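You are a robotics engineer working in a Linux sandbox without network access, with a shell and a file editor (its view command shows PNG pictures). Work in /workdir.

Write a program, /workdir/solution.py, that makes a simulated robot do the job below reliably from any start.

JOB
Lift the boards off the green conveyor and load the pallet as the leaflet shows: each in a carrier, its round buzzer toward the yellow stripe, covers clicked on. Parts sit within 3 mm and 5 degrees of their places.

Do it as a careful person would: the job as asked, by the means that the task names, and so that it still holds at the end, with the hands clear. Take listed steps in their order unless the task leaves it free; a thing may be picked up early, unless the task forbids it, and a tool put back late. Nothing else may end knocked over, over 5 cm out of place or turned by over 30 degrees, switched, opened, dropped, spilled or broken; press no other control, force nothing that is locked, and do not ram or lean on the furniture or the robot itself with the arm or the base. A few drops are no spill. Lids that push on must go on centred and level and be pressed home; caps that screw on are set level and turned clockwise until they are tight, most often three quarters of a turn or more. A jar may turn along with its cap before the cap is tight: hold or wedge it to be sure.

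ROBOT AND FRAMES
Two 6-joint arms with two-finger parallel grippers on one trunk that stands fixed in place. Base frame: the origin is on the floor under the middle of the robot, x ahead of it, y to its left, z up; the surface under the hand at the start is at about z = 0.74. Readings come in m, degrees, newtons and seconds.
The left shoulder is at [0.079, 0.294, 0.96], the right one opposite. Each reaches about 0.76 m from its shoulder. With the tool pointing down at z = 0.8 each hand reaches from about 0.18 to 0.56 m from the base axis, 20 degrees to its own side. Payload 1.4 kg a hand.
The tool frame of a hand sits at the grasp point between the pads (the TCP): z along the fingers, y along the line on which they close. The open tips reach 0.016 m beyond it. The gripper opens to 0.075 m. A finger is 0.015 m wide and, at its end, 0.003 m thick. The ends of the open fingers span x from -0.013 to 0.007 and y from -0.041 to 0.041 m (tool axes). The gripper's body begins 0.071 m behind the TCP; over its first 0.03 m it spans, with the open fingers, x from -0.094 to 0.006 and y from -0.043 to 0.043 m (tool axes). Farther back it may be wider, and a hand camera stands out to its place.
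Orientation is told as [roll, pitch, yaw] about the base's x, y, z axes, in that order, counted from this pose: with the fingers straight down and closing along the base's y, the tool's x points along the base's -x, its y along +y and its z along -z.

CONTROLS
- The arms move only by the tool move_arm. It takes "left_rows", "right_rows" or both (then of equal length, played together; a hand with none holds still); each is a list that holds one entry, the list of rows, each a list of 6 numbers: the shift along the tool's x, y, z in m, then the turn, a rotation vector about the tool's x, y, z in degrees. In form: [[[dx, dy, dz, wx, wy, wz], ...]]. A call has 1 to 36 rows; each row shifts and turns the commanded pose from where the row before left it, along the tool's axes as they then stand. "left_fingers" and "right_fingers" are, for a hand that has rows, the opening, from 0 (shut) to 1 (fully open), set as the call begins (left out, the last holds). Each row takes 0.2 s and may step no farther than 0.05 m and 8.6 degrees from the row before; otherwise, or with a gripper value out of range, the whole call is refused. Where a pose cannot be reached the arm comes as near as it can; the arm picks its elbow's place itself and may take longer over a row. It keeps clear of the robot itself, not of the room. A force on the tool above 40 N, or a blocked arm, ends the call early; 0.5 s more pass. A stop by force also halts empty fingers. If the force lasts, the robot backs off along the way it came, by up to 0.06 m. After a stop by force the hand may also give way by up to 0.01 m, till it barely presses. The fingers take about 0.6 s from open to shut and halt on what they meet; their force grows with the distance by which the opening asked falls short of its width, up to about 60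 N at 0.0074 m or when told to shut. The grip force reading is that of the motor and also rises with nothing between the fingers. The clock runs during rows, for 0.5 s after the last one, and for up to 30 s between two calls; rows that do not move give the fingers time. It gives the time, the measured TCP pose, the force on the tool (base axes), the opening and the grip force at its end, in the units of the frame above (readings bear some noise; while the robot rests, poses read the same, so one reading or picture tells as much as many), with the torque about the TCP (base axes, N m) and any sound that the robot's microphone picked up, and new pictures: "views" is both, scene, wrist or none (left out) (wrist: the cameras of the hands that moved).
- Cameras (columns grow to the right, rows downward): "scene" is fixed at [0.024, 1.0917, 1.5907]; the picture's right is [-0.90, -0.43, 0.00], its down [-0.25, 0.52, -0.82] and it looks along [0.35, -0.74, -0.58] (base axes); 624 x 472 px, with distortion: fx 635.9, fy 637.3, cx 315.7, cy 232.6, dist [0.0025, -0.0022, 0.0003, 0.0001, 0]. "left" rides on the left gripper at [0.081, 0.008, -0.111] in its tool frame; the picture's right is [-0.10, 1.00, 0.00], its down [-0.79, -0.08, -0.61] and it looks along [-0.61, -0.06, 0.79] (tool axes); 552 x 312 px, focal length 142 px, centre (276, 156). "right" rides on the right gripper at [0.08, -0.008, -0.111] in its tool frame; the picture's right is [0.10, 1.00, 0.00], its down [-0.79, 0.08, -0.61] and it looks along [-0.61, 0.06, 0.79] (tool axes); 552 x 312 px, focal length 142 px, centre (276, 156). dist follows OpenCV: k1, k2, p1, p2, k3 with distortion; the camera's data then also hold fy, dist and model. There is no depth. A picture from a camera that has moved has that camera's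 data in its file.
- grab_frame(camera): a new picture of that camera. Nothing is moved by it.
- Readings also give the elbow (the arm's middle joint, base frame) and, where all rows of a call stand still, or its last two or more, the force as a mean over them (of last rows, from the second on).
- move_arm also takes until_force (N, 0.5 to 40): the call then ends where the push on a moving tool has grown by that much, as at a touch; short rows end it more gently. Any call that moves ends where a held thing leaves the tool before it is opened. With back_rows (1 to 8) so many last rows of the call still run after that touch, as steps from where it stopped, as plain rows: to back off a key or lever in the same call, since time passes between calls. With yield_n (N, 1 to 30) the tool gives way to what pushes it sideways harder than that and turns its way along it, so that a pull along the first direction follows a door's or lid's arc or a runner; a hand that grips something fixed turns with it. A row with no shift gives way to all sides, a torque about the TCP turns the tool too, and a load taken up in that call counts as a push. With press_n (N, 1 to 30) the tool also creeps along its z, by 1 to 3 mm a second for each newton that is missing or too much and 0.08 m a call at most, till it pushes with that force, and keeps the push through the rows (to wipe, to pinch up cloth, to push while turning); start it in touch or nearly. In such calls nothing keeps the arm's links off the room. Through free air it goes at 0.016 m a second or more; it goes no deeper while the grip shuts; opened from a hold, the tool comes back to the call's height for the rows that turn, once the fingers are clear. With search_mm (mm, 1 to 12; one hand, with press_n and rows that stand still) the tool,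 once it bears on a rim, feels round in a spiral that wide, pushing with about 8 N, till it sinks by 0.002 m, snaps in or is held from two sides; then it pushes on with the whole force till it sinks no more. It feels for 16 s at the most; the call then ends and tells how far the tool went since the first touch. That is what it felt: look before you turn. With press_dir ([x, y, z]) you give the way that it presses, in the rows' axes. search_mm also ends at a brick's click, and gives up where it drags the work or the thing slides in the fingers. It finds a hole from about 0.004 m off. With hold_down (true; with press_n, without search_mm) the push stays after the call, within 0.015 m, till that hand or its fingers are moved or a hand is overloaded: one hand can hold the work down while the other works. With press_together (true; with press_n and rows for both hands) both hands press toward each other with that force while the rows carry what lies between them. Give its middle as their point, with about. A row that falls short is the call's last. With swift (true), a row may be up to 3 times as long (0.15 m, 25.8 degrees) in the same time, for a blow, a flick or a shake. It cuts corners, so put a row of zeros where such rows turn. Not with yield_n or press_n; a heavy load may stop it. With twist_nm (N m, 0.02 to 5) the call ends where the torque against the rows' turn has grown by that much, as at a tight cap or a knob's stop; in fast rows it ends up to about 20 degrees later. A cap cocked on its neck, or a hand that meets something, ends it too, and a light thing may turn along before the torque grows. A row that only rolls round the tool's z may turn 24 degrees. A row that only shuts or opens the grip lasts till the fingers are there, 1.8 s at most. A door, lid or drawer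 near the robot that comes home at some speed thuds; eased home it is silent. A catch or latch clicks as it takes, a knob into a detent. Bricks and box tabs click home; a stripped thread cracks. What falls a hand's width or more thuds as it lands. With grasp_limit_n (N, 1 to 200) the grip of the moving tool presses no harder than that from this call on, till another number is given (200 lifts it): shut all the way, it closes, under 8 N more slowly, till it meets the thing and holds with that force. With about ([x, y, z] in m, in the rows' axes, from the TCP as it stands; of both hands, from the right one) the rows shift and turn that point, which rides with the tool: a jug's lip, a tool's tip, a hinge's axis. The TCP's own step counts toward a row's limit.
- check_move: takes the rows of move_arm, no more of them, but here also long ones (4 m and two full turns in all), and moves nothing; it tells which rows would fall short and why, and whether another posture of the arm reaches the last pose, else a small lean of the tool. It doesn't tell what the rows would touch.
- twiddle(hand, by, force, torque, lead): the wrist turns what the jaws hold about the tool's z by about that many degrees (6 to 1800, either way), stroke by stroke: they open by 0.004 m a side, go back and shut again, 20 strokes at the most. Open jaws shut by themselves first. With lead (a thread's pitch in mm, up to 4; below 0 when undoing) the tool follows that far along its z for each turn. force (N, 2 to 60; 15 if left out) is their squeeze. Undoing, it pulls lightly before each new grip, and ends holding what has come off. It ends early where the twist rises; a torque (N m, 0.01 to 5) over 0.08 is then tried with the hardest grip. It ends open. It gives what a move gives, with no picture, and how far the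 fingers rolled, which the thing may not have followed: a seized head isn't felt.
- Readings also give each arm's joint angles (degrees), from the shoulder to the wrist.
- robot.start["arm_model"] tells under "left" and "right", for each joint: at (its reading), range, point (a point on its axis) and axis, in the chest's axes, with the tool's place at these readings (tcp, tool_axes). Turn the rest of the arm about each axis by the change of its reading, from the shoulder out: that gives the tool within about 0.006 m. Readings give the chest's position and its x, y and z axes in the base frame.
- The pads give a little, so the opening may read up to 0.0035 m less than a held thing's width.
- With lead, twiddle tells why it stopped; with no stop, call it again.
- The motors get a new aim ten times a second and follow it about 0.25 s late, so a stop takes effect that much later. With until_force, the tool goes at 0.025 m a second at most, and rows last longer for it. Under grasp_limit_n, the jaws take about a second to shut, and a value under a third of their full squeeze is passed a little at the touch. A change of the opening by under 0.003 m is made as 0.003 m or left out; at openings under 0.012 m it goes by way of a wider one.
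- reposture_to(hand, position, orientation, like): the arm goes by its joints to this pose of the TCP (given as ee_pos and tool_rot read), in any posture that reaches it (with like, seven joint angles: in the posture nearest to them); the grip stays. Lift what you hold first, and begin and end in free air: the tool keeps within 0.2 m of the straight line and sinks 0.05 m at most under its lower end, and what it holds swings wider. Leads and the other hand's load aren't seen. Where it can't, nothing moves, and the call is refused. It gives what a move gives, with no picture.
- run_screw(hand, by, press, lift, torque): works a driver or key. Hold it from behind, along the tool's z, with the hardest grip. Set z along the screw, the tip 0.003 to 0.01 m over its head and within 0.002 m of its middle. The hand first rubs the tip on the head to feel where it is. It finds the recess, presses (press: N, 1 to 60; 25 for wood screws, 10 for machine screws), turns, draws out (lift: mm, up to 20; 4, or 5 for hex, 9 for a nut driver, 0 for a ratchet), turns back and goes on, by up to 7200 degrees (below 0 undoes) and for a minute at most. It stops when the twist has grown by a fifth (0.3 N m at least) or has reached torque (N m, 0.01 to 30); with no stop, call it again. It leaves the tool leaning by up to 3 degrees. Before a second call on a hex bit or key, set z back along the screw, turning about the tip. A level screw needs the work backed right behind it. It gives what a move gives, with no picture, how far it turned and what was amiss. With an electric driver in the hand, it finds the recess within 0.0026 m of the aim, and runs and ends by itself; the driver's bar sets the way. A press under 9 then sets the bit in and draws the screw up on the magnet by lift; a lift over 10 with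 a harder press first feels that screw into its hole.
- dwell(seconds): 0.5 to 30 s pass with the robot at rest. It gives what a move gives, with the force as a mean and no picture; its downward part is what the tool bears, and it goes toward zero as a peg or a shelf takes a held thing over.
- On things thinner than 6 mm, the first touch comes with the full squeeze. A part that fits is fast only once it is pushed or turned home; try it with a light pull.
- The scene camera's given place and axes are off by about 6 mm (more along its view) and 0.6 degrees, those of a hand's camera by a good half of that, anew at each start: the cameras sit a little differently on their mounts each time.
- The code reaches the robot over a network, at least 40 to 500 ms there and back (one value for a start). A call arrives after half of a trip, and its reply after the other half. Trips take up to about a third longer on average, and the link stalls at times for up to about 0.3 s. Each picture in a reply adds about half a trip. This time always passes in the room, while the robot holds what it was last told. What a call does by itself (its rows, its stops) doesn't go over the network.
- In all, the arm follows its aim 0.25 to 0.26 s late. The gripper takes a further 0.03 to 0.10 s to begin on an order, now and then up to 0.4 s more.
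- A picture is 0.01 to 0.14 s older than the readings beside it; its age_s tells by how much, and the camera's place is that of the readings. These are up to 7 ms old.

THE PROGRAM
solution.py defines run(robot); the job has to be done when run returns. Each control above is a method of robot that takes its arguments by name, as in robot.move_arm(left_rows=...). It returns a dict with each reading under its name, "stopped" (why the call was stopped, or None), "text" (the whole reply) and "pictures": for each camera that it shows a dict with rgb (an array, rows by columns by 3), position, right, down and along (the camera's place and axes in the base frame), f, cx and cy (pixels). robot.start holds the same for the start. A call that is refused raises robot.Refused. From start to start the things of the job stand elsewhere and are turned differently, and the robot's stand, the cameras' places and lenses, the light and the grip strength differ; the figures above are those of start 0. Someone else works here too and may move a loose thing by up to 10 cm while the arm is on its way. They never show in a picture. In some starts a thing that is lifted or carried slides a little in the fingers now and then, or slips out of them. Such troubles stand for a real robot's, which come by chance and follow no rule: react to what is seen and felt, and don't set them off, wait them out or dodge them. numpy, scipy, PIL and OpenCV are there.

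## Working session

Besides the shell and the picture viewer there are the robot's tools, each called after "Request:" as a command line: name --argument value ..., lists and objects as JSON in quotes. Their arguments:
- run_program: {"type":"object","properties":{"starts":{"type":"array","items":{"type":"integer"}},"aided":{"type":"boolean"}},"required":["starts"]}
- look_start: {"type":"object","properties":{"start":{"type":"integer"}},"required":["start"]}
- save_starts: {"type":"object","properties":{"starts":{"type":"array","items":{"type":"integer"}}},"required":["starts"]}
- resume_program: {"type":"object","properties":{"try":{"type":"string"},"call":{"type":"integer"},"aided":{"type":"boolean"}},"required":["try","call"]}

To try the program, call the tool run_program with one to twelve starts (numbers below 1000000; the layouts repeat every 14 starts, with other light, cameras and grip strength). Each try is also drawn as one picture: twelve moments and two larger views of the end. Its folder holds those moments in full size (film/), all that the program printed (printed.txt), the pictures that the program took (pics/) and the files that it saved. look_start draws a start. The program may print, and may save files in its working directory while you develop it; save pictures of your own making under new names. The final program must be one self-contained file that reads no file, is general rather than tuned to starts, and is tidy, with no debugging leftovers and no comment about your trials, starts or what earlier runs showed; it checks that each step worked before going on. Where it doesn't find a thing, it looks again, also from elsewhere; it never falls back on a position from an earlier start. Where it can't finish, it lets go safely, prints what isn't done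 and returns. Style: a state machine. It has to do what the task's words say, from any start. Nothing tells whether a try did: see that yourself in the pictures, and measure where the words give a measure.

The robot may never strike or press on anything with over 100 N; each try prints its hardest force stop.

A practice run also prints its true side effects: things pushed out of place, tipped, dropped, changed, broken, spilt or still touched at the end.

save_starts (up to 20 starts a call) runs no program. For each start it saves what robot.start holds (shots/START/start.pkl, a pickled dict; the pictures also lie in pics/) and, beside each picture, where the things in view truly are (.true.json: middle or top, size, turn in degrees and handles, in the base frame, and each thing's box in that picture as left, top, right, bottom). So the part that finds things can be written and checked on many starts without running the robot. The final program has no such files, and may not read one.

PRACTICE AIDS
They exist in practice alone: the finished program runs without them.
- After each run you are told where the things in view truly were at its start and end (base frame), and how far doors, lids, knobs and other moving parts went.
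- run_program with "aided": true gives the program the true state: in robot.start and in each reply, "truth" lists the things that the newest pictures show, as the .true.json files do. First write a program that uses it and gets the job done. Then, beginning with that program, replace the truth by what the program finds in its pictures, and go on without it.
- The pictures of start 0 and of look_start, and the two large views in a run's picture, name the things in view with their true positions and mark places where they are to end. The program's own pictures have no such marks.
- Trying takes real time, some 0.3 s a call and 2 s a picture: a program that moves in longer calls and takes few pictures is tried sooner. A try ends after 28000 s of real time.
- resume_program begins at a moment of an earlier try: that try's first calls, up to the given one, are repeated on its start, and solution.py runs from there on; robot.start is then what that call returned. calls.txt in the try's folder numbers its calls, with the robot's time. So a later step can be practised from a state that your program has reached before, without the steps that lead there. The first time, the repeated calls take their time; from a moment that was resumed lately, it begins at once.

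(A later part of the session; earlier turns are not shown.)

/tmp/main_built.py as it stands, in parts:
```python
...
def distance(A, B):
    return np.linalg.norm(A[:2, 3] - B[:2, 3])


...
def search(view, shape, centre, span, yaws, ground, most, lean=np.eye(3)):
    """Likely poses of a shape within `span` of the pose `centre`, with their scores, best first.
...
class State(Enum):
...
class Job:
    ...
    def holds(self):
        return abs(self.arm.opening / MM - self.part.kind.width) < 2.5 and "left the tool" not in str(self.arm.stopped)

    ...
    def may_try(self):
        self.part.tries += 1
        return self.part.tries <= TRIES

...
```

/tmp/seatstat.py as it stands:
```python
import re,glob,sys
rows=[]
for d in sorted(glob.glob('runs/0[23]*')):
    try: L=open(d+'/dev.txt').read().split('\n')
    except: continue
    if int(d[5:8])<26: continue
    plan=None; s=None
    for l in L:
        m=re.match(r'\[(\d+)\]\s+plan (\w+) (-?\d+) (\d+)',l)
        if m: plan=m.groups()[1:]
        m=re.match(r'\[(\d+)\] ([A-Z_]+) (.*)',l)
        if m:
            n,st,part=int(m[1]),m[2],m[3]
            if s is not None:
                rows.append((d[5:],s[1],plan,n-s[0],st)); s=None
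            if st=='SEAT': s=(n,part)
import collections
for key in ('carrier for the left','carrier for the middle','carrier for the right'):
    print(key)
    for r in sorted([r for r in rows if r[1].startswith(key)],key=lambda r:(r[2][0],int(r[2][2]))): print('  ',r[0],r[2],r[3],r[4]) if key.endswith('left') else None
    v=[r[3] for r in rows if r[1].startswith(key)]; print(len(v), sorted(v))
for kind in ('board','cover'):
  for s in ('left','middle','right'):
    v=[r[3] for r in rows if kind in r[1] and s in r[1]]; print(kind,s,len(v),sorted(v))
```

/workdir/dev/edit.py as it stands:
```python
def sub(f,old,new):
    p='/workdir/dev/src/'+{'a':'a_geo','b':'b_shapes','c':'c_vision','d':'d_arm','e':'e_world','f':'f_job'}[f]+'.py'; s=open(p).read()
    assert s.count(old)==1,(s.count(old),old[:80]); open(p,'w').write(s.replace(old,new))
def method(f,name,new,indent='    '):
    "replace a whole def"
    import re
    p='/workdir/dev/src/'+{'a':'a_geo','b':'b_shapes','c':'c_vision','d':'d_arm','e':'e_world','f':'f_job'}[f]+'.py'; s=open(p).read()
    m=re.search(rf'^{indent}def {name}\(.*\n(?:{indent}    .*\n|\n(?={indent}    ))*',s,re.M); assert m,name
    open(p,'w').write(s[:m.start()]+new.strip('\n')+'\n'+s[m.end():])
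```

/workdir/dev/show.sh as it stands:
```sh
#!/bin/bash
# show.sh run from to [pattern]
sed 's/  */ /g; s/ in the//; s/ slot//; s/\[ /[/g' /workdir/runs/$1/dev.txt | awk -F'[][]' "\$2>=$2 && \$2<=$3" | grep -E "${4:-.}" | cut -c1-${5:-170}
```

View /tmp/a.png

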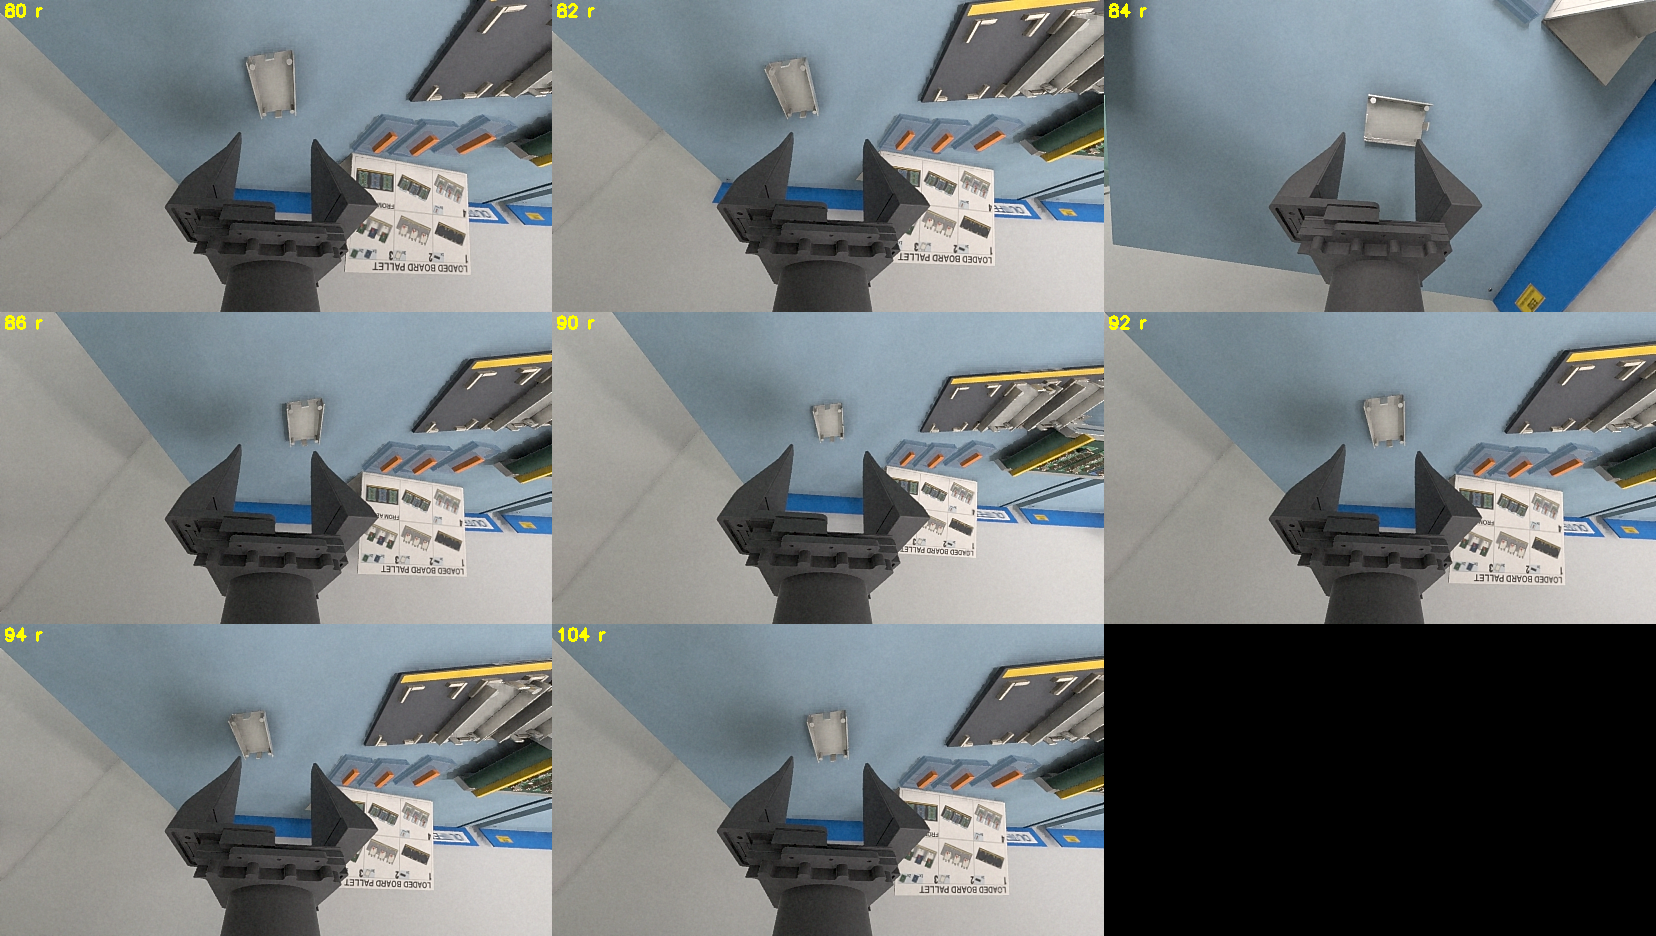

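```bash
cd /workdir; python3 - <<'EOF'
import sys; sys.path.insert(0,'dev')
from edit import sub
sub('f',"""        if not poses:
            return State.FIND
""","""        if not poses:
            return State.SEEK if part.pose is not None and part.surveys % 3 == 0 else State.FIND
""")
sub('f',"""        part.pose, *part.neighbours = sorted(poses, key=lambda T: distance(T, wanted[part.kind]))
        part.level = True
""","""        part.pose, part.level = min(poses, key=lambda T: distance(T, wanted[part.kind])), True
        part.neighbours = [T for T in poses if distance(T, part.pose) > 0.04]
""")
sub('f',"""        for _ in VIEWPOINTS:
            if not self.may_try():
                break
            back, side, z = VIEWPOINTS[part.hunts % len(VIEWPOINTS)]
            part.hunts += 1
""","""        while part.hunts < len(VIEWPOINTS) and self.may_try():
            back, side, z = VIEWPOINTS[part.hunts]
            part.hunts += 1
""")
sub('f',"""else State.APPROACH
        return State.FIND

    def set_down""","""else State.APPROACH
        part.hunts = 0
        return State.FIND

    def set_down""")
sub('f',"""            if self.holds():
                if self.stopover is not None:""","""            if self.holds():
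                part.hunts = 0
                if self.stopover is not None:""")
sub('e',"# how often it was sought near its last place","# how often in a row it was sought near its last place")
EOF
for d in runs/039*; do grep -H "CHECKED.*board" $d/dev.txt | sed 's/  */ /g; s/ for the//; s/ slot//; s/\[ /[/g; s/runs.//; s/.dev.txt//' ; done > /tmp/checks2.txt; python3 - <<'EOF'
import re,numpy as np
for l in open('/tmp/checks2.txt'):
    m=re.search(r'(\w+) \[([^\]]*)\] [\d.]+ \[.*?\] \(\[[^,]*,[^,]*, ([\d.]+)\]',l)
    v=np.array(m[2].split(),float); p=np.array([.35*v[0]-v[4]+.15,.35*v[1]+v[3]+.6,v[5]])
    if m[3]!='0.781' or (np.abs(p)>(0.9,1.1,.8)).any(): print(l[:60].split(' CHECKED')[0],m[1],v,p.round(1),m[3])
EOF
cat dev/flow.sh; sed -i 's/int(d\[5:8\])<26/int(d[5:8])<37/' /tmp/seatstat.py; python3 /tmp/seatstat.py
```

```text
039_start202:[182] left [-1.5  -1.36  0.77 -0.53  0.76 -0.22] [-1.1 -0.4 -0.2] 0.781
039_start202:[195] left [ 0.47 -1.34  0.47 -1.32  0.47 -0.49] [-0.2 -1.2 -0.5] 0.781
039_start210:[160] left [-1.5  -0.12  0.03  0.71  1.45  0.09] [-1.8  1.3  0.1] 0.783
039_start210:[173] left [0.37 0.1  1.04 0.57 0.8  0.41] [-0.5  1.2  0.4] 0.781
039_start51:[180] left [ 1.75 -0.73 -2.7   0.59 -0.41  0.25] [1.2 0.9 0.2] 0.781
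039_start51:[193] left [-1.88 -0.48 -1.75  1.88  1.69  0.21] [-2.2  2.3  0.2] 0.781
039_start53:[188] left [-0.22 -1.11  0.75 -1.26  1.28  0.06] [-1.2 -1.   0.1] 0.781
039_start53:[203] left [-0.31 -1.07  0.25 -0.46  1.05 -0.29] [-1.  -0.2 -0.3] 0.781
039_start54:[115] right [-0.39  0.2   0.92  0.43  2.34 -1.05] [-2.3  1.1 -1. ] 0.786
039_start54:[139] right [ 0.37 -1.05 -1.06  0.2   1.2   0.46] [-0.9  0.4  0.5] 0.781
039_start54:[183] left [ 0.62 -1.52  1.79 -1.   -1.18 -0.45] [ 1.5 -0.9 -0.4] 0.783
039_start56:[115] right [ 1.27 -0.09  1.4  -0.35 -1.82 -0.16] [ 2.4  0.2 -0.2] 0.783
039_start56:[130] right [-1.88 -1.21 -0.12  0.3   1.04 -0.04] [-1.5  0.5 -0. ] 0.781
039_start57:[195] left [ 1.52 -0.99  1.71 -0.64 -1.36 -0.11] [ 2.  -0.4 -0.1] 0.783
#!/bin/bash
# flow.sh prefix : the unusual transitions of each try
for d in /workdir/runs/$1*; do echo -n "$(basename $d): "; python3 - $d <<'PY'
import sys,re
normal=dict(CALIBRATE='CHOOSE',CHOOSE='FIND INSPECT',FIND='APPROACH',APPROACH='GRASP',GRASP='CARRY',CARRY='SEAT',SEAT='RELEASE CLICK',CLICK='RELEASE',RELEASE='CHECK',CHECK='CHOOSE',INSPECT='FINISH')
last=None; out=[]; t0=0
for l in open(sys.argv[1]+'/dev.txt'):
    w=l.split(); n=int(w[0][1:-1])
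    if w[1].isupper() and w[1] not in('CHECKED','REPLAY'):
        who=''.join({'carrier':'c','green':'g','blue':'b','cover':'v','left':'L','middle':'M','right':'R'}.get(x,'') for x in w[2:])
        if last=='SEAT' and n-t0>16: out.append(f'(long seat {who} {t0}-{n})')
        if last and w[1] not in normal.get(last,'').split(): out.append(f'{n}:{last.lower()}>{w[1]} {who}')
        last=w[1]; t0=n
    elif w[1]=='reply':
        s=' '.join(k for k in ('pop','thud','left the tool','limit','crack') if k in l)+(' blocked' if 'blocked' in l and 'snap' not in l else '')
        if s: out.append(f'{n}:<{s}>')
    elif w[1]=='injected': out.append(f'{n}:<INJECTED>')
print(', '.join(out))
PY
done
carrier for the left
   039_start202 ('left', '-6', '83') 8 RELEASE
   039_start57 ('left', '-6', '84') 10 RELEASE
   037_start22 ('left', '-6', '85') 8 RELEASE
   039_start55 ('left', '-6', '86') 8 RELEASE
   039_start58 ('left', '-6', '92') 8 RELEASE
   039_start53 ('left', '-6', '93') 8 RELEASE
   039_start54 ('right', '-28', '58') 8 RELEASE
   037_start108 ('right', '-28', '60') 8 RELEASE
   037_start38 ('right', '-28', '60') 8 RELEASE
   039_start52 ('right', '-28', '60') 6 RELEASE
   037_start47 ('right', '-28', '62') 30 RELEASE
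   037_start33 ('right', '-28', '63') 44 SET_DOWN
   037_start33 ('right', '-28', '63') 10 RELEASE
   039_start51 ('right', '-30', '64') 10 RELEASE
   039_start210 ('right', '-26', '66') 8 RELEASE
   039_start56 ('right', '-26', '66') 8 RELEASE
   039_start59 ('right', '-22', '66') 8 RELEASE
   039_start60 ('right', '-22', '66') 30 RELEASE
18 [6, 8, 8, 8, 8, 8, 8, 8, 8, 8, 8, 8, 10, 10, 10, 30, 30, 44]
carrier for the middle
23 [2, 8, 8, 8, 8, 8, 8, 8, 8, 8, 8, 8, 8, 8, 8, 8, 8, 8, 10, 10, 12, 12, 16]
carrier for the right
16 [8, 8, 8, 8, 8, 8, 8, 8, 8, 8, 8, 8, 8, 8, 8, 10]
board left 17 [6, 6, 6, 6, 6, 6, 6, 6, 6, 6, 6, 6, 6, 6, 6, 8, 8]
board middle 17 [6, 6, 6, 6, 6, 6, 6, 6, 6, 6, 6, 6, 6, 6, 8, 10, 10]
board right 17 [6, 6, 6, 6, 6, 6, 6, 6, 6, 6, 6, 6, 8, 8, 8, 10, 10]
cover left 17 [8, 10, 10, 10, 10, 10, 12, 12, 12, 12, 12, 12, 12, 14, 16, 32, 46]
cover middle 17 [8, 8, 10, 10, 10, 10, 10, 10, 10, 12, 12, 12, 12, 14, 14, 16, 20]
cover right 17 [8, 8, 8, 8, 10, 10, 10, 10, 10, 10, 10, 10, 10, 12, 12, 12, 12]
```

```bash
cd /workdir; bash dev/flow.sh 039; bash dev/show.sh 039_start51 170 210 'CHECKED|miss|pallet|carrier|above|drag|held' | head -60
```

```text
039_start202: 44:choose>HAND_ON cL, 44:hand_on>APPROACH cL, 95:approach>APPROACH cR, 182:check>APPROACH gL, 188:grasp>DRAG gL, 191:drag>RELEASE gL
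039_start210: 44:choose>HAND_ON cL, 44:hand_on>FIND cL, 160:check>APPROACH gL, 166:grasp>DRAG gL, 169:drag>RELEASE gL
039_start51: 44:choose>HAND_ON cL, 44:hand_on>FIND cL, 54:<left the tool>, 55:carry>RECOVER cL, 57:recover>SEEK cL, 59:seek>APPROACH cL, 88:approach>APPROACH cR, 180:check>APPROACH gL, 186:grasp>DRAG gL, 189:drag>RELEASE gL, 193:check>APPROACH gL, 199:grasp>DRAG gL, 202:drag>RELEASE gL
039_start52: 44:choose>HAND_ON cL, 44:hand_on>FIND cL, 75:<left the tool>, 76:carry>RECOVER cR, 78:recover>SEEK cR, 82:seek>APPROACH cR, 84:approach>SEEK cR, 86:seek>APPROACH cR, 88:approach>SEEK cR, 94:seek>APPROACH cR, 96:approach>SEEK cR, 100:seek>APPROACH cR, 102:approach>SEEK cR, 104:seek>APPROACH cR, 104:approach>SEEK cR, 106:seek>APPROACH cR, 108:approach>SEEK cR, 112:seek>APPROACH cR, 112:approach>CHOOSE cR
039_start53: 46:choose>HAND_ON cL, 46:hand_on>APPROACH cL, 188:check>APPROACH gL, 196:grasp>DRAG gL, 199:drag>RELEASE gL, 240:approach>APPROACH vL
039_start54: 44:choose>HAND_ON cL, 44:hand_on>FIND cL, 115:check>APPROACH gR, 123:grasp>DRAG gR, 126:drag>CARRY gR, 183:check>APPROACH gL, 189:grasp>DRAG gL, 192:drag>RELEASE gL
039_start55: 44:choose>HAND_ON cL, 44:hand_on>APPROACH cL, 73:approach>APPROACH cM
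039_start56: 44:choose>HAND_ON cL, 44:hand_on>FIND cL, 115:check>APPROACH gR, 123:grasp>DRAG gR, 126:drag>RELEASE gR, 130:check>APPROACH gR, 136:grasp>DRAG gR, 139:drag>RELEASE gR
039_start57: 49:choose>HAND_ON cL, 49:hand_on>APPROACH cL, 168:approach>CLEAR gL, 174:clear>APPROACH gL, 195:check>APPROACH gL, 201:grasp>DRAG gL, 204:drag>RELEASE gL, (long seat vM 219-239)
039_start58: 45:choose>HAND_ON cL, 45:hand_on>APPROACH cL, 189:approach>SEEK vM, 191:seek>APPROACH vM, 201:grasp>SET_DOWN vM, 208:set_down>CHOOSE vM, 208:choose>APPROACH vM, (long seat vL 252-284), 303:grasp>SET_DOWN vR, 310:set_down>CHOOSE vR, 310:choose>APPROACH vR
039_start59: 34:<left the tool>, 35:seat>RECOVER cM, 37:recover>SEEK cM, 39:seek>CHECK cM, 40:choose>HAND_ON cL, 40:hand_on>FIND cL, 49:<left the tool>, 50:carry>RECOVER cL, 52:recover>SEEK cL, 54:seek>APPROACH cL, 65:<left the tool>, 66:carry>RECOVER cL, 68:recover>SEEK cL, 70:seek>APPROACH cL
039_start60: 49:choose>HAND_ON cL, 49:hand_on>FIND cL, (long seat cL 60-90), 105:<left the tool>, 106:carry>RECOVER cR, 108:recover>SEEK cR, 110:seek>APPROACH cR, 117:<left the tool>, 118:carry>RECOVER cR, 120:recover>SEEK cR, 122:seek>APPROACH cR, 255:<left the tool>, 256:carry>RECOVER vL, 258:recover>SEEK vL, 260:seek>APPROACH vL, 296:approach>APPROACH vR
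[170] pallet 0.88 [-2.46 -1.11 -0.49 0.19 -0.16 -0.25]
[170] carrier 0.85 [-0.53 -0.03 -0.06]
[170] held 0.57 [-0.66 0.15 -0.09 -0.07 0.48 -0.53]
[170] miss [5.09 1.22 71.13 -0.15 0.2 -0.09] [2.6 -0.8 0.8] ([0.417, 0.123, 0.853], 12.0, 0, [0.846, 0.86])
[172] pallet 0.84 [-0.63 -0.06 -1.15 0.15 0.2 0. ]
[172] carrier 0.67 [-0.19 0.07 -0.05]
[172] held 0.56 [-0.67 0.07 -0.12 -0.1 0.68 -0.58]
[172] miss [-1. 0.66 15.01 -0.25 0.39 0.25] [-0.5 -0.3 1. ] ([0.412, 0.122, 0.797], 12.0, 0, [0.79, 0.804])
[174] pallet 0.85 [0.11 0.04 -0.02 -0. 0.04 -0.01]
[174] carrier 0.66 [-0.15 0.13 -0.01]
[174] held 0.56 [-0.53 0.06 -0.33 -0.07 0.48 -0.62]
[174] miss [-1.06 1.25 6.03 0.21 0.25 0.13] [-0.1 0.2 1. ] ([0.412, 0.122, 0.789], 12.0, 1, [0.781, 0.796])
[176] pallet 0.83 [-0.15 -0.43 -0.32 -0.06 0.05 -0.07]
[176] carrier 0.82 [-0.27 0.17 -0.02]
[176] held 0.57 [-0.56 0.1 -0.26 -0.06 0.58 -0.57]
[176] miss [-0.84 1.13 1.65 0.36 0.11 0.1 ] [-0.6 -0.5 3.5] ([0.412, 0.122, 0.784], 12.0, 1, [0.777, 0.791])
[180] pallet 0.86 [2.6 2.03 1.68 -0.07 -0.12 0.34]
[180] carrier 0.84 [-0.33 -0.05 -0.08]
[180] CHECKED green board for the left [1.75 -0.73 -2.7 0.59 -0.41 0.25] 1.23 [] ([0.414, 0.12, 0.781], 12.0, 0, [0.775, 0.788])
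[182] pallet 0.83 [-0.65 -0.32 -1.19 -0. 0.15 -0.03]
[184] pallet 0.84 [-0.29 0.12 0.06 -0.01 0.08 0.02]
[184] above [1.17 -1.06 12.4 0.64 -0.19 0.17]
[187] dragged [-0.64 -0.05] [1.9 1.3 5.7]
[189] pallet 0.82 [-1.36 -0.76 0.57 0.04 0.01 -0.18]
[189] carrier 0.61 [-0.5 0.39 0.17]
[189] held 0.58 [0.8 0.12 1.41 -0.06 -1.28 -0.57]
[189] miss [-2.7 0.03 -1.15 -0.42 0.01 -0.61] [-1.3 1.3 -0.8] ([0.41, 0.121, 0.782], 11.0, 0, [0.775, 0.788])
[193] pallet 0.85 [1.79 0.76 0.72 -0.05 -0.23 0.18]
[193] carrier 0.6 [-0.48 -0.03 -0.08]
[193] CHECKED green board for the left [-1.88 -0.48 -1.75 1.88 1.69 0.21] 1.2 [] ([0.41, 0.119, 0.781], 12.0, 0, [0.775, 0.788])
[195] pallet 0.81 [-2.08 -1.11 -1.42 0.17 0.02 -0.26]
[197] pallet 0.82 [-0.22 -0.92 0.02 -0.15 0.14 0.01]
[197] above [0.34 0.62 13.67 0.68 0.19 0.26]
[200] dragged [1.12 -0.29] [-5.8 1.7 0.4]
[202] pallet 0.86 [2.46 2.01 0.83 -0. -0.13 0.26]
[202] carrier 0.76 [-0.21 0.04 0.1 ]
[202] held 0.51 [1.38 0.05 -1.08 -0.09 0.6 -0.41]
[202] miss [1.12 -1.31 -1.3 -0.25 0.07 -0.32] [-0.5 -0.7 -0.4] ([0.414, 0.12, 0.781], 12.0, 0, [0.775, 0.788])
[206] pallet 0.87 [0.32 0.58 0.95 0.08 -0.06 -0. ]
[206] carrier 0.88 [-0.39 0.17 -0.15]
[206] CHECKED green board for the left [0.46 -0.24 -0.82 0.47 0.25 0.75] 1.34 [] ([0.414, 0.121, 0.781], 12.0, 0, [0.775, 0.788])
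```

Request:
run_program --starts '[52,61,62,63,64,65,66,67,68,69,70,71]' --aided true

```text
start 52: the program ran to its end; ended at 564 s after 307 calls; force stops 0; side effects: none; picture: runs/040_start52/film.png
truly, at the start (base frame, m): board pallet middle [0.422, 0.036, 0.751], turned -80.0 degrees; aluminium board carrier middle [0.524, -0.238, 0.753], turned -122.0 degrees; aluminium board carrier middle [0.381, -0.244, 0.753], turned -72.0 degrees; aluminium board carrier middle [0.525, -0.352, 0.753], turned -78.0 degrees; green controller board middle [0.52, 0.37, 0.805], turned -84.0 degrees; blue controller board middle [0.525, 0.484, 0.805], turned -93.0 degrees; green controller board middle [0.52, 0.275, 0.805], turned -93.0 degrees; transit cover middle [0.589, 0.097, 0.758], turned -96.0 degrees; transit cover middle [0.608, -0.006, 0.758], turned -89.0 degrees; transit cover middle [0.609, -0.1, 0.758], turned -95.0 degrees
truly, at the end (base frame, m): board pallet middle [0.422, 0.036, 0.751], turned -80.0 degrees; aluminium board carrier middle [0.408, 0.139, 0.766], turned -80.0 degrees; aluminium board carrier middle [0.426, 0.038, 0.766], turned -80.0 degrees; aluminium board carrier middle [0.443, -0.066, 0.766], turned -80.0 degrees; green controller board middle [0.443, -0.067, 0.781], turned -80.0 degrees; blue controller board middle [0.426, 0.037, 0.781], turned -80.0 degrees; green controller board middle [0.409, 0.138, 0.781], turned -80.0 degrees; transit cover middle [0.408, 0.139, 0.79], turned -80.0 degrees; transit cover middle [0.426, 0.038, 0.79], turned -80.0 degrees; transit cover middle [0.443, -0.066, 0.79], turned -79.0 degrees
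The carrier for the right slot has slipped.
Looking for the carrier for the right slot.
The green board for the right slot doesn't sit right; taking it again.
The green board for the right slot doesn't sit right; taking it again.

start 61: the program ran to its end; ended at 589 s after 331 calls; force stops 0; side effects: none; picture: runs/040_start61/film.png
truly, at the start (base frame, m): board pallet middle [0.461, -0.018, 0.751], turned -89.0 degrees; aluminium board carrier middle [0.459, -0.244, 0.753], turned -102.0 degrees; aluminium board carrier middle [0.532, -0.345, 0.753], turned -92.0 degrees; aluminium board carrier middle [0.46, -0.465, 0.753], turned -104.0 degrees; green controller board middle [0.521, 0.364, 0.805], turned -84.0 degrees; blue controller board middle [0.516, 0.486, 0.805], turned -99.0 degrees; green controller board middle [0.512, 0.26, 0.805], turned -90.0 degrees; transit cover middle [0.61, 0.121, 0.758], turned -98.0 degrees; transit cover middle [0.61, 0.012, 0.758], turned -105.0 degrees; transit cover middle [0.609, -0.146, 0.758], turned -95.0 degrees
truly, at the end (base frame, m): board pallet middle [0.461, -0.018, 0.751], turned -89.0 degrees; aluminium board carrier middle [0.466, -0.018, 0.766], turned -89.0 degrees; aluminium board carrier middle [0.464, 0.086, 0.766], turned -89.0 degrees; aluminium board carrier middle [0.466, -0.122, 0.766], turned -89.0 degrees; green controller board middle [0.465, -0.122, 0.781], turned -89.0 degrees; blue controller board middle [0.465, -0.018, 0.781], turned -89.0 degrees; green controller board middle [0.464, 0.085, 0.781], turned -89.0 degrees; transit cover middle [0.464, 0.086, 0.79], turned -89.0 degrees; transit cover middle [0.466, -0.018, 0.79], turned -90.0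 degrees; transit cover middle [0.466, -0.122, 0.79], turned -89.0 degrees
The green board for the right slot doesn't sit right; taking it again.
The green board for the right slot doesn't sit right; taking it again.
The green board for the right slot doesn't sit right; taking it again.

start 62: the program ran to its end; ended at 492 s after 282 calls; force stops 0; side effects: none; picture: runs/040_start62/film.png
truly, at the start (base frame, m): board pallet middle [0.434, 0.032, 0.751], turned -100.0 degrees; aluminium board carrier middle [0.591, -0.227, 0.753], turned -60.0 degrees; aluminium board carrier middle [0.429, -0.233, 0.753], turned -89.0 degrees; aluminium board carrier middle [0.428, -0.343, 0.753], turned -126.0 degrees; green controller board middle [0.51, 0.369, 0.805], turned -81.0 degrees; blue controller board middle [0.512, 0.489, 0.805], turned -96.0 degrees; green controller board middle [0.522, 0.284, 0.805], turned -91.0 degrees; transit cover middle [0.601, 0.092, 0.758], turned -81.0 degrees; transit cover middle [0.608, -0.006, 0.758], turned -89.0 degrees; transit cover middle [0.611, -0.106, 0.758], turned -89.0 degrees
truly, at the end (base frame, m): board pallet middle [0.434, 0.032, 0.751], turned -100.0 degrees; aluminium board carrier middle [0.419, -0.072, 0.766], turned -100.0 degrees; aluminium board carrier middle [0.456, 0.133, 0.766], turned -100.0 degrees; aluminium board carrier middle [0.437, 0.031, 0.766], turned -100.0 degrees; green controller board middle [0.42, -0.073, 0.781], turned -100.0 degrees; blue controller board middle [0.438, 0.03, 0.781], turned -100.0 degrees; green controller board middle [0.455, 0.133, 0.781], turned -100.0 degrees; transit cover middle [0.456, 0.133, 0.79], turned -100.0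 degrees; transit cover middle [0.437, 0.031, 0.79], turned -100.0 degrees; transit cover middle [0.419, -0.072, 0.79], turned -100.0 degrees

start 63: the program ran to its end; ended at 589 s after 358 calls; force stops 0; side effects: none; picture: runs/040_start63/film.png
truly, at the start (base frame, m): board pallet middle [0.423, 0.015, 0.751], turned -103.0 degrees; aluminium board carrier middle [0.421, -0.238, 0.753], turned -75.0 degrees; aluminium board carrier middle [0.567, -0.356, 0.753], turned -97.0 degrees; aluminium board carrier middle [0.411, -0.457, 0.753], turned -105.0 degrees; green controller board middle [0.52, 0.37, 0.805], turned -84.0 degrees; blue controller board middle [0.516, 0.473, 0.805], turned -102.0 degrees; green controller board middle [0.529, 0.277, 0.805], turned -93.0 degrees; transit cover middle [0.619, 0.103, 0.758], turned -66.0 degrees; transit cover middle [0.613, -0.006, 0.758], turned -92.0 degrees; transit cover middle [0.61, -0.159, 0.758], turned -57.0 degrees
truly, at the end (base frame, m): board pallet middle [0.423, 0.015, 0.751], turned -103.0 degrees; aluminium board carrier middle [0.451, 0.115, 0.766], turned -103.0 degrees; aluminium board carrier middle [0.403, -0.088, 0.766], turned -103.0 degrees; aluminium board carrier middle [0.428, 0.014, 0.766], turned -103.0 degrees; green controller board middle [0.402, -0.088, 0.781], turned -103.0 degrees; blue controller board middle [0.428, 0.013, 0.781], turned -103.0 degrees; green controller board middle [0.452, 0.114, 0.781], turned -103.0 degrees; transit cover middle [0.451, 0.115, 0.79], turned -103.0 degrees; transit cover middle [0.428, 0.014, 0.79], turned -103.0 degrees; transit cover middle [0.403, -0.088, 0.79], turned -103.0 degrees
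The green board for the right slot doesn't sit right; taking it again.
The blue board for the middle slot doesn't sit right; taking it again.
The green board for the left slot doesn't sit right; taking it again.

start 64: the program ran to its end; ended at 463 s after 282 calls; force stops 0; side effects: none; picture: runs/040_start64/film.png
truly, at the start (base frame, m): board pallet middle [0.43, 0.021, 0.751], turned -105.0 degrees; aluminium board carrier middle [0.485, -0.241, 0.753], turned -90.0 degrees; aluminium board carrier middle [0.52, -0.344, 0.753], turned -104.0 degrees; aluminium board carrier middle [0.482, -0.489, 0.753], turned -119.0 degrees; green controller board middle [0.521, 0.366, 0.805], turned -80.0 degrees; blue controller board middle [0.514, 0.476, 0.805], turned -89.0 degrees; green controller board middle [0.52, 0.275, 0.805], turned -93.0 degrees; transit cover middle [0.61, 0.095, 0.758], turned -90.0 degrees; transit cover middle [0.61, -0.007, 0.758], turned -89.0 degrees; transit cover middle [0.608, -0.114, 0.758], turned -87.0 degrees
truly, at the end (base frame, m): board pallet middle [0.43, 0.021, 0.751], turned -105.0 degrees; aluminium board carrier middle [0.46, 0.121, 0.766], turned -105.0 degrees; aluminium board carrier middle [0.433, 0.02, 0.766], turned -105.0 degrees; aluminium board carrier middle [0.406, -0.081, 0.766], turned -105.0 degrees; green controller board middle [0.405, -0.082, 0.781], turned -105.0 degrees; blue controller board middle [0.433, 0.019, 0.781], turned -105.0 degrees; green controller board middle [0.461, 0.12, 0.781], turned -105.0 degrees; transit cover middle [0.46, 0.121, 0.79], turned -105.0 degrees; transit cover middle [0.433, 0.02, 0.79], turned -105.0 degrees; transit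 cover middle [0.406, -0.081, 0.79], turned -105.0 degrees

start 65: the program ran to its end; ended at 497 s after 260 calls; force stops 0; side effects: none; picture: runs/040_start65/film.png
truly, at the start (base frame, m): board pallet middle [0.429, 0.019, 0.751], turned -78.0 degrees; aluminium board carrier middle [0.591, -0.249, 0.753], turned -94.0 degrees; aluminium board carrier middle [0.457, -0.223, 0.753], turned -100.0 degrees; aluminium board carrier middle [0.408, -0.391, 0.753], turned -64.0 degrees; green controller board middle [0.528, 0.363, 0.805], turned -86.0 degrees; blue controller board middle [0.515, 0.449, 0.805], turned -88.0 degrees; green controller board middle [0.508, 0.277, 0.805], turned -95.0 degrees; transit cover middle [0.61, 0.142, 0.758], turned -108.0 degrees; transit cover middle [0.638, -0.005, 0.758], turned -96.0 degrees; transit cover middle [0.6, -0.1, 0.758], turned -89.0 degrees
truly, at the end (base frame, m): board pallet middle [0.429, 0.019, 0.751], turned -78.0 degrees; aluminium board carrier middle [0.452, -0.082, 0.766], turned -78.0 degrees; aluminium board carrier middle [0.432, 0.02, 0.766], turned -78.0 degrees; aluminium board carrier middle [0.413, 0.122, 0.766], turned -79.0 degrees; green controller board middle [0.452, -0.082, 0.781], turned -80.0 degrees; blue controller board middle [0.431, 0.019, 0.781], turned -78.0 degrees; green controller board middle [0.413, 0.122, 0.781], turned -78.0 degrees; transit cover middle [0.413, 0.122, 0.79], turned -79.0 degrees; transit cover middle [0.432, 0.02, 0.79], turned -79.0 degrees; transit cover middle [0.452, -0.082, 0.79], turned -79.0 degrees

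start 66: the program ran to its end; ended at 434 s after 257 calls; force stops 0; side effects: none; picture: runs/040_start66/film.png
truly, at the start (base frame, m): board pallet middle [0.422, 0.036, 0.751], turned -80.0 degrees; aluminium board carrier middle [0.524, -0.238, 0.753], turned -122.0 degrees; aluminium board carrier middle [0.381, -0.244, 0.753], turned -72.0 degrees; aluminium board carrier middle [0.525, -0.352, 0.753], turned -78.0 degrees; green controller board middle [0.52, 0.37, 0.805], turned -84.0 degrees; blue controller board middle [0.525, 0.484, 0.805], turned -93.0 degrees; green controller board middle [0.52, 0.275, 0.805], turned -93.0 degrees; transit cover middle [0.589, 0.097, 0.758], turned -96.0 degrees; transit cover middle [0.608, -0.006, 0.758], turned -89.0 degrees; transit cover middle [0.609, -0.1, 0.758], turned -95.0 degrees
truly, at the end (base frame, m): board pallet middle [0.422, 0.036, 0.751], turned -80.0 degrees; aluminium board carrier middle [0.408, 0.138, 0.766], turned -80.0 degrees; aluminium board carrier middle [0.426, 0.037, 0.766], turned -80.0 degrees; aluminium board carrier middle [0.444, -0.065, 0.766], turned -80.0 degrees; green controller board middle [0.444, -0.064, 0.781], turned -80.0 degrees; blue controller board middle [0.426, 0.036, 0.781], turned -80.0 degrees; green controller board middle [0.407, 0.139, 0.781], turned -80.0 degrees; transit cover middle [0.408, 0.138, 0.79], turned -80.0 degrees; transit cover middle [0.426, 0.037, 0.79], turned -80.0 degrees; transit cover middle [0.444, -0.065, 0.79], turned -80.0 degrees
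The carrier for the left slot has slipped.
Looking for the carrier for the left slot.

start 67: the program ran to its end; ended at 577 s after 354 calls; force stops 0; side effects: none; picture: runs/040_start67/film.png
truly, at the start (base frame, m): board pallet middle [0.429, 0.033, 0.751], turned -95.0 degrees; aluminium board carrier middle [0.408, -0.236, 0.753], turned -126.0 degrees; aluminium board carrier middle [0.581, -0.288, 0.753], turned -59.0 degrees; aluminium board carrier middle [0.426, -0.491, 0.753], turned -77.0 degrees; green controller board middle [0.529, 0.367, 0.805], turned -89.0 degrees; blue controller board middle [0.52, 0.496, 0.805], turned -103.0 degrees; green controller board middle [0.52, 0.275, 0.805], turned -93.0 degrees; transit cover middle [0.604, 0.131, 0.758], turned -90.0 degrees; transit cover middle [0.613, -0.018, 0.758], turned -84.0 degrees; transit cover middle [0.591, -0.119, 0.758], turned -96.0 degrees
truly, at the end (base frame, m): board pallet middle [0.429, 0.033, 0.751], turned -95.0 degrees; aluminium board carrier middle [0.443, 0.137, 0.766], turned -95.0 degrees; aluminium board carrier middle [0.434, 0.033, 0.766], turned -95.0 degrees; aluminium board carrier middle [0.423, -0.07, 0.766], turned -95.0 degrees; green controller board middle [0.423, -0.071, 0.781], turned -94.0 degrees; blue controller board middle [0.435, 0.033, 0.781], turned -94.0 degrees; green controller board middle [0.442, 0.137, 0.781], turned -95.0 degrees; transit cover middle [0.443, 0.137, 0.79], turned -95.0 degrees; transit cover middle [0.434, 0.033, 0.79], turned -95.0 degrees; transit cover middle [0.423, -0.07, 0.79], turned -94.0 degrees
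The blue board for the middle slot doesn't sit right; taking it again.
The green board for the left slot doesn't sit right; taking it again.
The green board for the left slot doesn't sit right; taking it again.
The green board for the left slot doesn't sit right; taking it again.

start 68: the program ran to its end; ended at 462 s after 288 calls; force stops 0; side effects: none; picture: runs/040_start68/film.png
truly, at the start (base frame, m): board pallet middle [0.431, -0.02, 0.751], turned -99.0 degrees; aluminium board carrier middle [0.603, -0.227, 0.753], turned -89.0 degrees; aluminium board carrier middle [0.421, -0.3, 0.753], turned -69.0 degrees; aluminium board carrier middle [0.593, -0.372, 0.753], turned -100.0 degrees; green controller board middle [0.53, 0.369, 0.805], turned -82.0 degrees; blue controller board middle [0.52, 0.465, 0.805], turned -97.0 degrees; green controller board middle [0.508, 0.28, 0.805], turned -91.0 degrees; transit cover middle [0.598, 0.113, 0.758], turned -96.0 degrees; transit cover middle [0.61, -0.017, 0.758], turned -89.0 degrees; transit cover middle [0.597, -0.12, 0.758], turned -89.0 degrees
truly, at the end (base frame, m): board pallet middle [0.431, -0.02, 0.751], turned -99.0 degrees; aluminium board carrier middle [0.452, 0.083, 0.766], turned -99.0 degrees; aluminium board carrier middle [0.435, -0.021, 0.766], turned -99.0 degrees; aluminium board carrier middle [0.42, -0.123, 0.766], turned -99.0 degrees; green controller board middle [0.42, -0.124, 0.781], turned -99.0 degrees; blue controller board middle [0.434, -0.021, 0.781], turned -99.0 degrees; green controller board middle [0.453, 0.082, 0.781], turned -99.0 degrees; transit cover middle [0.452, 0.083, 0.79], turned -99.0 degrees; transit cover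 middle [0.435, -0.021, 0.79], turned -99.0 degrees; transit cover middle [0.42, -0.123, 0.79], turned -99.0 degrees
The green board for the left slot doesn't sit right; taking it again.

start 69: the program ran to its end; ended at 446 s after 294 calls; force stops 0; side effects: none; picture: runs/040_start69/film.png
truly, at the start (base frame, m): board pallet middle [0.411, 0.021, 0.751], turned -106.0 degrees; aluminium board carrier middle [0.58, -0.237, 0.753], turned -109.0 degrees; aluminium board carrier middle [0.4, -0.284, 0.753], turned -122.0 degrees; aluminium board carrier middle [0.467, -0.445, 0.753], turned -55.0 degrees; green controller board middle [0.512, 0.369, 0.805], turned -81.0 degrees; blue controller board middle [0.529, 0.496, 0.805], turned -97.0 degrees; green controller board middle [0.52, 0.275, 0.805], turned -93.0 degrees; transit cover middle [0.608, 0.154, 0.758], turned -93.0 degrees; transit cover middle [0.595, 0.038, 0.758], turned -83.0 degrees; transit cover middle [0.603, -0.076, 0.758], turned -97.0 degrees
truly, at the end (base frame, m): board pallet middle [0.411, 0.021, 0.751], turned -106.0 degrees; aluminium board carrier middle [0.415, 0.019, 0.766], turned -106.0 degrees; aluminium board carrier middle [0.444, 0.12, 0.766], turned -106.0 degrees; aluminium board carrier middle [0.386, -0.08, 0.766], turned -106.0 degrees; green controller board middle [0.386, -0.08, 0.781], turned -106.0 degrees; blue controller board middle [0.415, 0.018, 0.781], turned -106.0 degrees; green controller board middle [0.443, 0.121, 0.781], turned -106.0 degrees; transit cover middle [0.444, 0.12, 0.79], turned -106.0 degrees; transit cover middle [0.415, 0.019, 0.79], turned -106.0 degrees; transit cover middle [0.386, -0.08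, 0.79], turned -106.0 degrees

start 70: the program ran to its end; ended at 452 s after 281 calls; force stops 0; side effects: none; picture: runs/040_start70/film.png
truly, at the start (base frame, m): board pallet middle [0.449, -0.02, 0.751], turned -91.0 degrees; aluminium board carrier middle [0.562, -0.252, 0.753], turned -84.0 degrees; aluminium board carrier middle [0.431, -0.288, 0.753], turned -82.0 degrees; aluminium board carrier middle [0.392, -0.46, 0.753], turned -100.0 degrees; green controller board middle [0.512, 0.374, 0.805], turned -87.0 degrees; blue controller board middle [0.519, 0.475, 0.805], turned -100.0 degrees; green controller board middle [0.513, 0.293, 0.805], turned -88.0 degrees; transit cover middle [0.594, 0.119, 0.758], turned -98.0 degrees; transit cover middle [0.599, 0.001, 0.758], turned -98.0 degrees; transit cover middle [0.595, -0.144, 0.758], turned -90.0 degrees
truly, at the end (base frame, m): board pallet middle [0.449, -0.02, 0.751], turned -91.0 degrees; aluminium board carrier middle [0.456, 0.084, 0.766], turned -92.0 degrees; aluminium board carrier middle [0.453, -0.02, 0.766], turned -91.0 degrees; aluminium board carrier middle [0.451, -0.125, 0.766], turned -92.0 degrees; green controller board middle [0.452, -0.126, 0.781], turned -92.0 degrees; blue controller board middle [0.453, -0.02, 0.781], turned -92.0 degrees; green controller board middle [0.457, 0.083, 0.781], turned -92.0 degrees; transit cover middle [0.456, 0.084, 0.79], turned -92.0 degrees; transit cover middle [0.453, -0.02, 0.79], turned -92.0 degrees; transit cover middle [0.451, -0.125, 0.79], turned -91.0 degrees
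The green board for the left slot doesn't sit right; taking it again.

start 71: the program ran to its end; ended at 531 s after 328 calls; force stops 0; side effects: none; picture: runs/040_start71/film.png
truly, at the start (base frame, m): board pallet middle [0.407, -0.01, 0.751], turned -105.0 degrees; aluminium board carrier middle [0.51, -0.251, 0.753], turned -93.0 degrees; aluminium board carrier middle [0.566, -0.355, 0.753], turned -82.0 degrees; aluminium board carrier middle [0.413, -0.387, 0.753], turned -63.0 degrees; green controller board middle [0.508, 0.367, 0.805], turned -83.0 degrees; blue controller board middle [0.519, 0.47, 0.805], turned -90.0 degrees; green controller board middle [0.513, 0.26, 0.805], turned -93.0 degrees; transit cover middle [0.6, 0.128, 0.758], turned -83.0 degrees; transit cover middle [0.604, 0.02, 0.758], turned -94.0 degrees; transit cover middle [0.602, -0.13, 0.758], turned -111.0 degrees
truly, at the end (base frame, m): board pallet middle [0.407, -0.01, 0.751], turned -105.0 degrees; aluminium board carrier middle [0.439, 0.088, 0.766], turned -105.0 degrees; aluminium board carrier middle [0.385, -0.112, 0.766], turned -105.0 degrees; aluminium board carrier middle [0.411, -0.012, 0.766], turned -105.0 degrees; green controller board middle [0.386, -0.113, 0.781], turned -105.0 degrees; blue controller board middle [0.41, -0.012, 0.781], turned -105.0 degrees; green controller board middle [0.439, 0.087, 0.781], turned -105.0 degrees; transit cover middle [0.439, 0.088, 0.79], turned -105.0 degrees; transit cover middle [0.411, -0.012, 0.79], turned -105.0 degrees; transit cover middle [0.385, -0.112, 0.79], turned -105.0 degrees
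The carrier for the middle slot has slipped.
Looking for the carrier for the middle slot.
The green board for the right slot doesn't sit right; taking it again.
The cover for the middle slot has slipped.
Looking for the cover for the middle slot.
```

```bash
cd /workdir; bash dev/flow.sh 040 | sed 's/[0-9]*:choose>HAND_ON cL, [0-9]*:hand_on>[A-Z]* cL,\?//'; for d in runs/040*; do grep -H "CHECKED.*board" $d/dev.txt | sed 's/  */ /g; s/ for the//; s/ slot//; s/\[ /[/g; s/runs.//; s/.dev.txt//' ; done > /tmp/checks3.txt; cat > /tmp/ck.py <<'EOF'
import re,numpy as np,sys
for l in open(sys.argv[1]):
    m=re.search(r'(\w+) \[([^\]]*)\] ([\d.]+) \[.*?\] \(\[[^,]*,[^,]*, ([\d.]+)\]',l)
    v=np.array(m[2].split(),float); p=np.array([.35*v[0]-v[4]+.15,.35*v[1]+v[3]+.6,v[5]])
    if m[4]!='0.781' or (np.abs(p)>(1.0,1.3,1.1)).any(): print(l[:60].split(' CHECKED')[0],m[1],v,p.round(1),m[3],m[4])
EOF
python3 /tmp/ck.py /tmp/checks3.txt
```

```text
040_start52:  73:<left the tool>, 74:carry>RECOVER cR, 76:recover>SEEK cR, 78:seek>APPROACH cR, 127:check>APPROACH gR, 139:grasp>DRAG gR, 142:drag>RELEASE gR, 146:check>APPROACH gR, 153:grasp>DRAG gR, 156:drag>RELEASE gR
040_start61:  113:check>APPROACH gR, 121:grasp>DRAG gR, 124:drag>RELEASE gR, 128:check>APPROACH gR, 136:grasp>DRAG gR, 139:drag>RELEASE gR, 143:check>APPROACH gR, 189:find>FIND gL, 191:find>FIND gL, 193:find>FIND gL, 195:find>FIND gL, 199:approach>CLEAR gL, 205:clear>APPROACH gL, (long seat vM 239-267)
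040_start62: 
040_start63:  153:check>APPROACH gR, 161:grasp>DRAG gR, 164:drag>RELEASE gR, 193:check>APPROACH bM, 199:grasp>DRAG bM, 202:drag>RELEASE bM, 227:check>APPROACH gL, 233:grasp>DRAG gL, 236:drag>RELEASE gL, 250:grasp>APPROACH vM, (long seat vM 260-280)
040_start64: 
040_start65:  235:< blocked>
040_start66:  58:<left the tool>, 59:seat>RECOVER cL, 61:recover>SEEK cL, 63:seek>CHECK cL
040_start67:  129:grasp>APPROACH gR, 169:check>APPROACH bM, 175:grasp>DRAG bM, 178:drag>RELEASE bM, 205:check>APPROACH gL, 212:grasp>DRAG gL, 215:drag>RELEASE gL, 219:check>APPROACH gL, 225:grasp>DRAG gL, 228:drag>RELEASE gL, 232:check>APPROACH gL, (long seat vM 267-285)
040_start68:  164:check>APPROACH gL, 170:grasp>DRAG gL, 173:drag>RELEASE gL, (long seat vL 216-250)
040_start69:  (long seat vM 201-219)
040_start70:  161:check>APPROACH gL, 167:grasp>DRAG gL, 170:drag>RELEASE gL
040_start71: 26:approach>APPROACH cM,  85:<left the tool>, 86:carry>RECOVER cM, 88:recover>SEEK cM, 90:seek>APPROACH cM, 158:check>APPROACH gR, 167:grasp>DRAG gR, 170:drag>RELEASE gR, 203:approach>CLEAR gL, 209:clear>APPROACH gL, 239:<left the tool>, 240:carry>RECOVER vM, 242:recover>SEEK vM, 244:seek>APPROACH vM
040_start52:[127] right [ 1.47 -1.07  2.05 -0.09 -1.7  -0.61] [ 2.4  0.1 -0.6] 1.35 0.783
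040_start52:[146] right [ 2.13 -0.73 -0.6   0.44 -1.98  0.17] [2.9 0.8 0.2] 1.26 0.783
040_start61:[113] right [ 2.45 -1.32  2.26 -0.13 -1.62 -0.42] [ 2.6  0.  -0.4] 1.4 0.783
040_start61:[128] right [ 0.73 -0.11  1.97  0.48 -3.8  -0.12] [ 4.2  1.  -0.1] 1.25 0.783
040_start61:[143] right [ 2.54 -0.26  0.31 -0.76 -1.33  0.06] [ 2.4 -0.3  0.1] 1.46 0.783
040_start61:[226] left [-0.73 -1.07  1.78  0.09  0.93 -0.1 ] [-1.   0.3 -0.1] 1.44 0.781
040_start63:[153] right [ 0.11 -1.26  3.36  0.07 -3.99 -0.07] [ 4.2  0.2 -0.1] 1.13 0.783
040_start63:[193] middle [-2.56 -1.25  1.76 -1.32  1.86 -0.38] [-2.6 -1.2 -0.4] 1.43 0.783
040_start63:[227] left [-0.33 -1.41  0.83 -1.77  0.68 -0.13] [-0.6 -1.7 -0.1] 1.43 0.781
040_start67:[169] middle [-1.2  -0.8   1.73 -0.57  1.44  0.19] [-1.7 -0.2  0.2] 1.44 0.781
040_start67:[182] middle [ 0.16 -0.76  1.33 -1.4   1.27  0.35] [-1.1 -1.1  0.4] 1.46 0.781
040_start67:[205] left [ 1.14 -1.27  1.34 -0.76 -0.97 -0.04] [ 1.5 -0.6 -0. ] 1.39 0.783
040_start67:[219] left [-2.88 -1.41  0.69 -1.18  1.63 -0.14] [-2.5 -1.1 -0.1] 1.41 0.781
040_start67:[232] left [-0.55 -1.    2.11 -1.89  1.46 -0.25] [-1.5 -1.6 -0.2] 1.42 0.781
040_start68:[164] left [-1.3  -0.69  1.07 -0.79  1.41 -0.2 ] [-1.7 -0.4 -0.2] 1.44 0.783
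040_start70:[161] left [-1.66 -0.82  0.3  -0.26  1.53 -0.04] [-2.   0.1 -0. ] 1.44 0.783
040_start71:[158] right [-0.32 -0.72 -0.51  0.28  1.44  0.26] [-1.4  0.6  0.3] 1.39 0.783
040_start71:[174] right [ 1.66 -1.34 -1.78 -0.33 -0.47 -0.45] [ 1.2 -0.2 -0.4] 1.41 0.781
```

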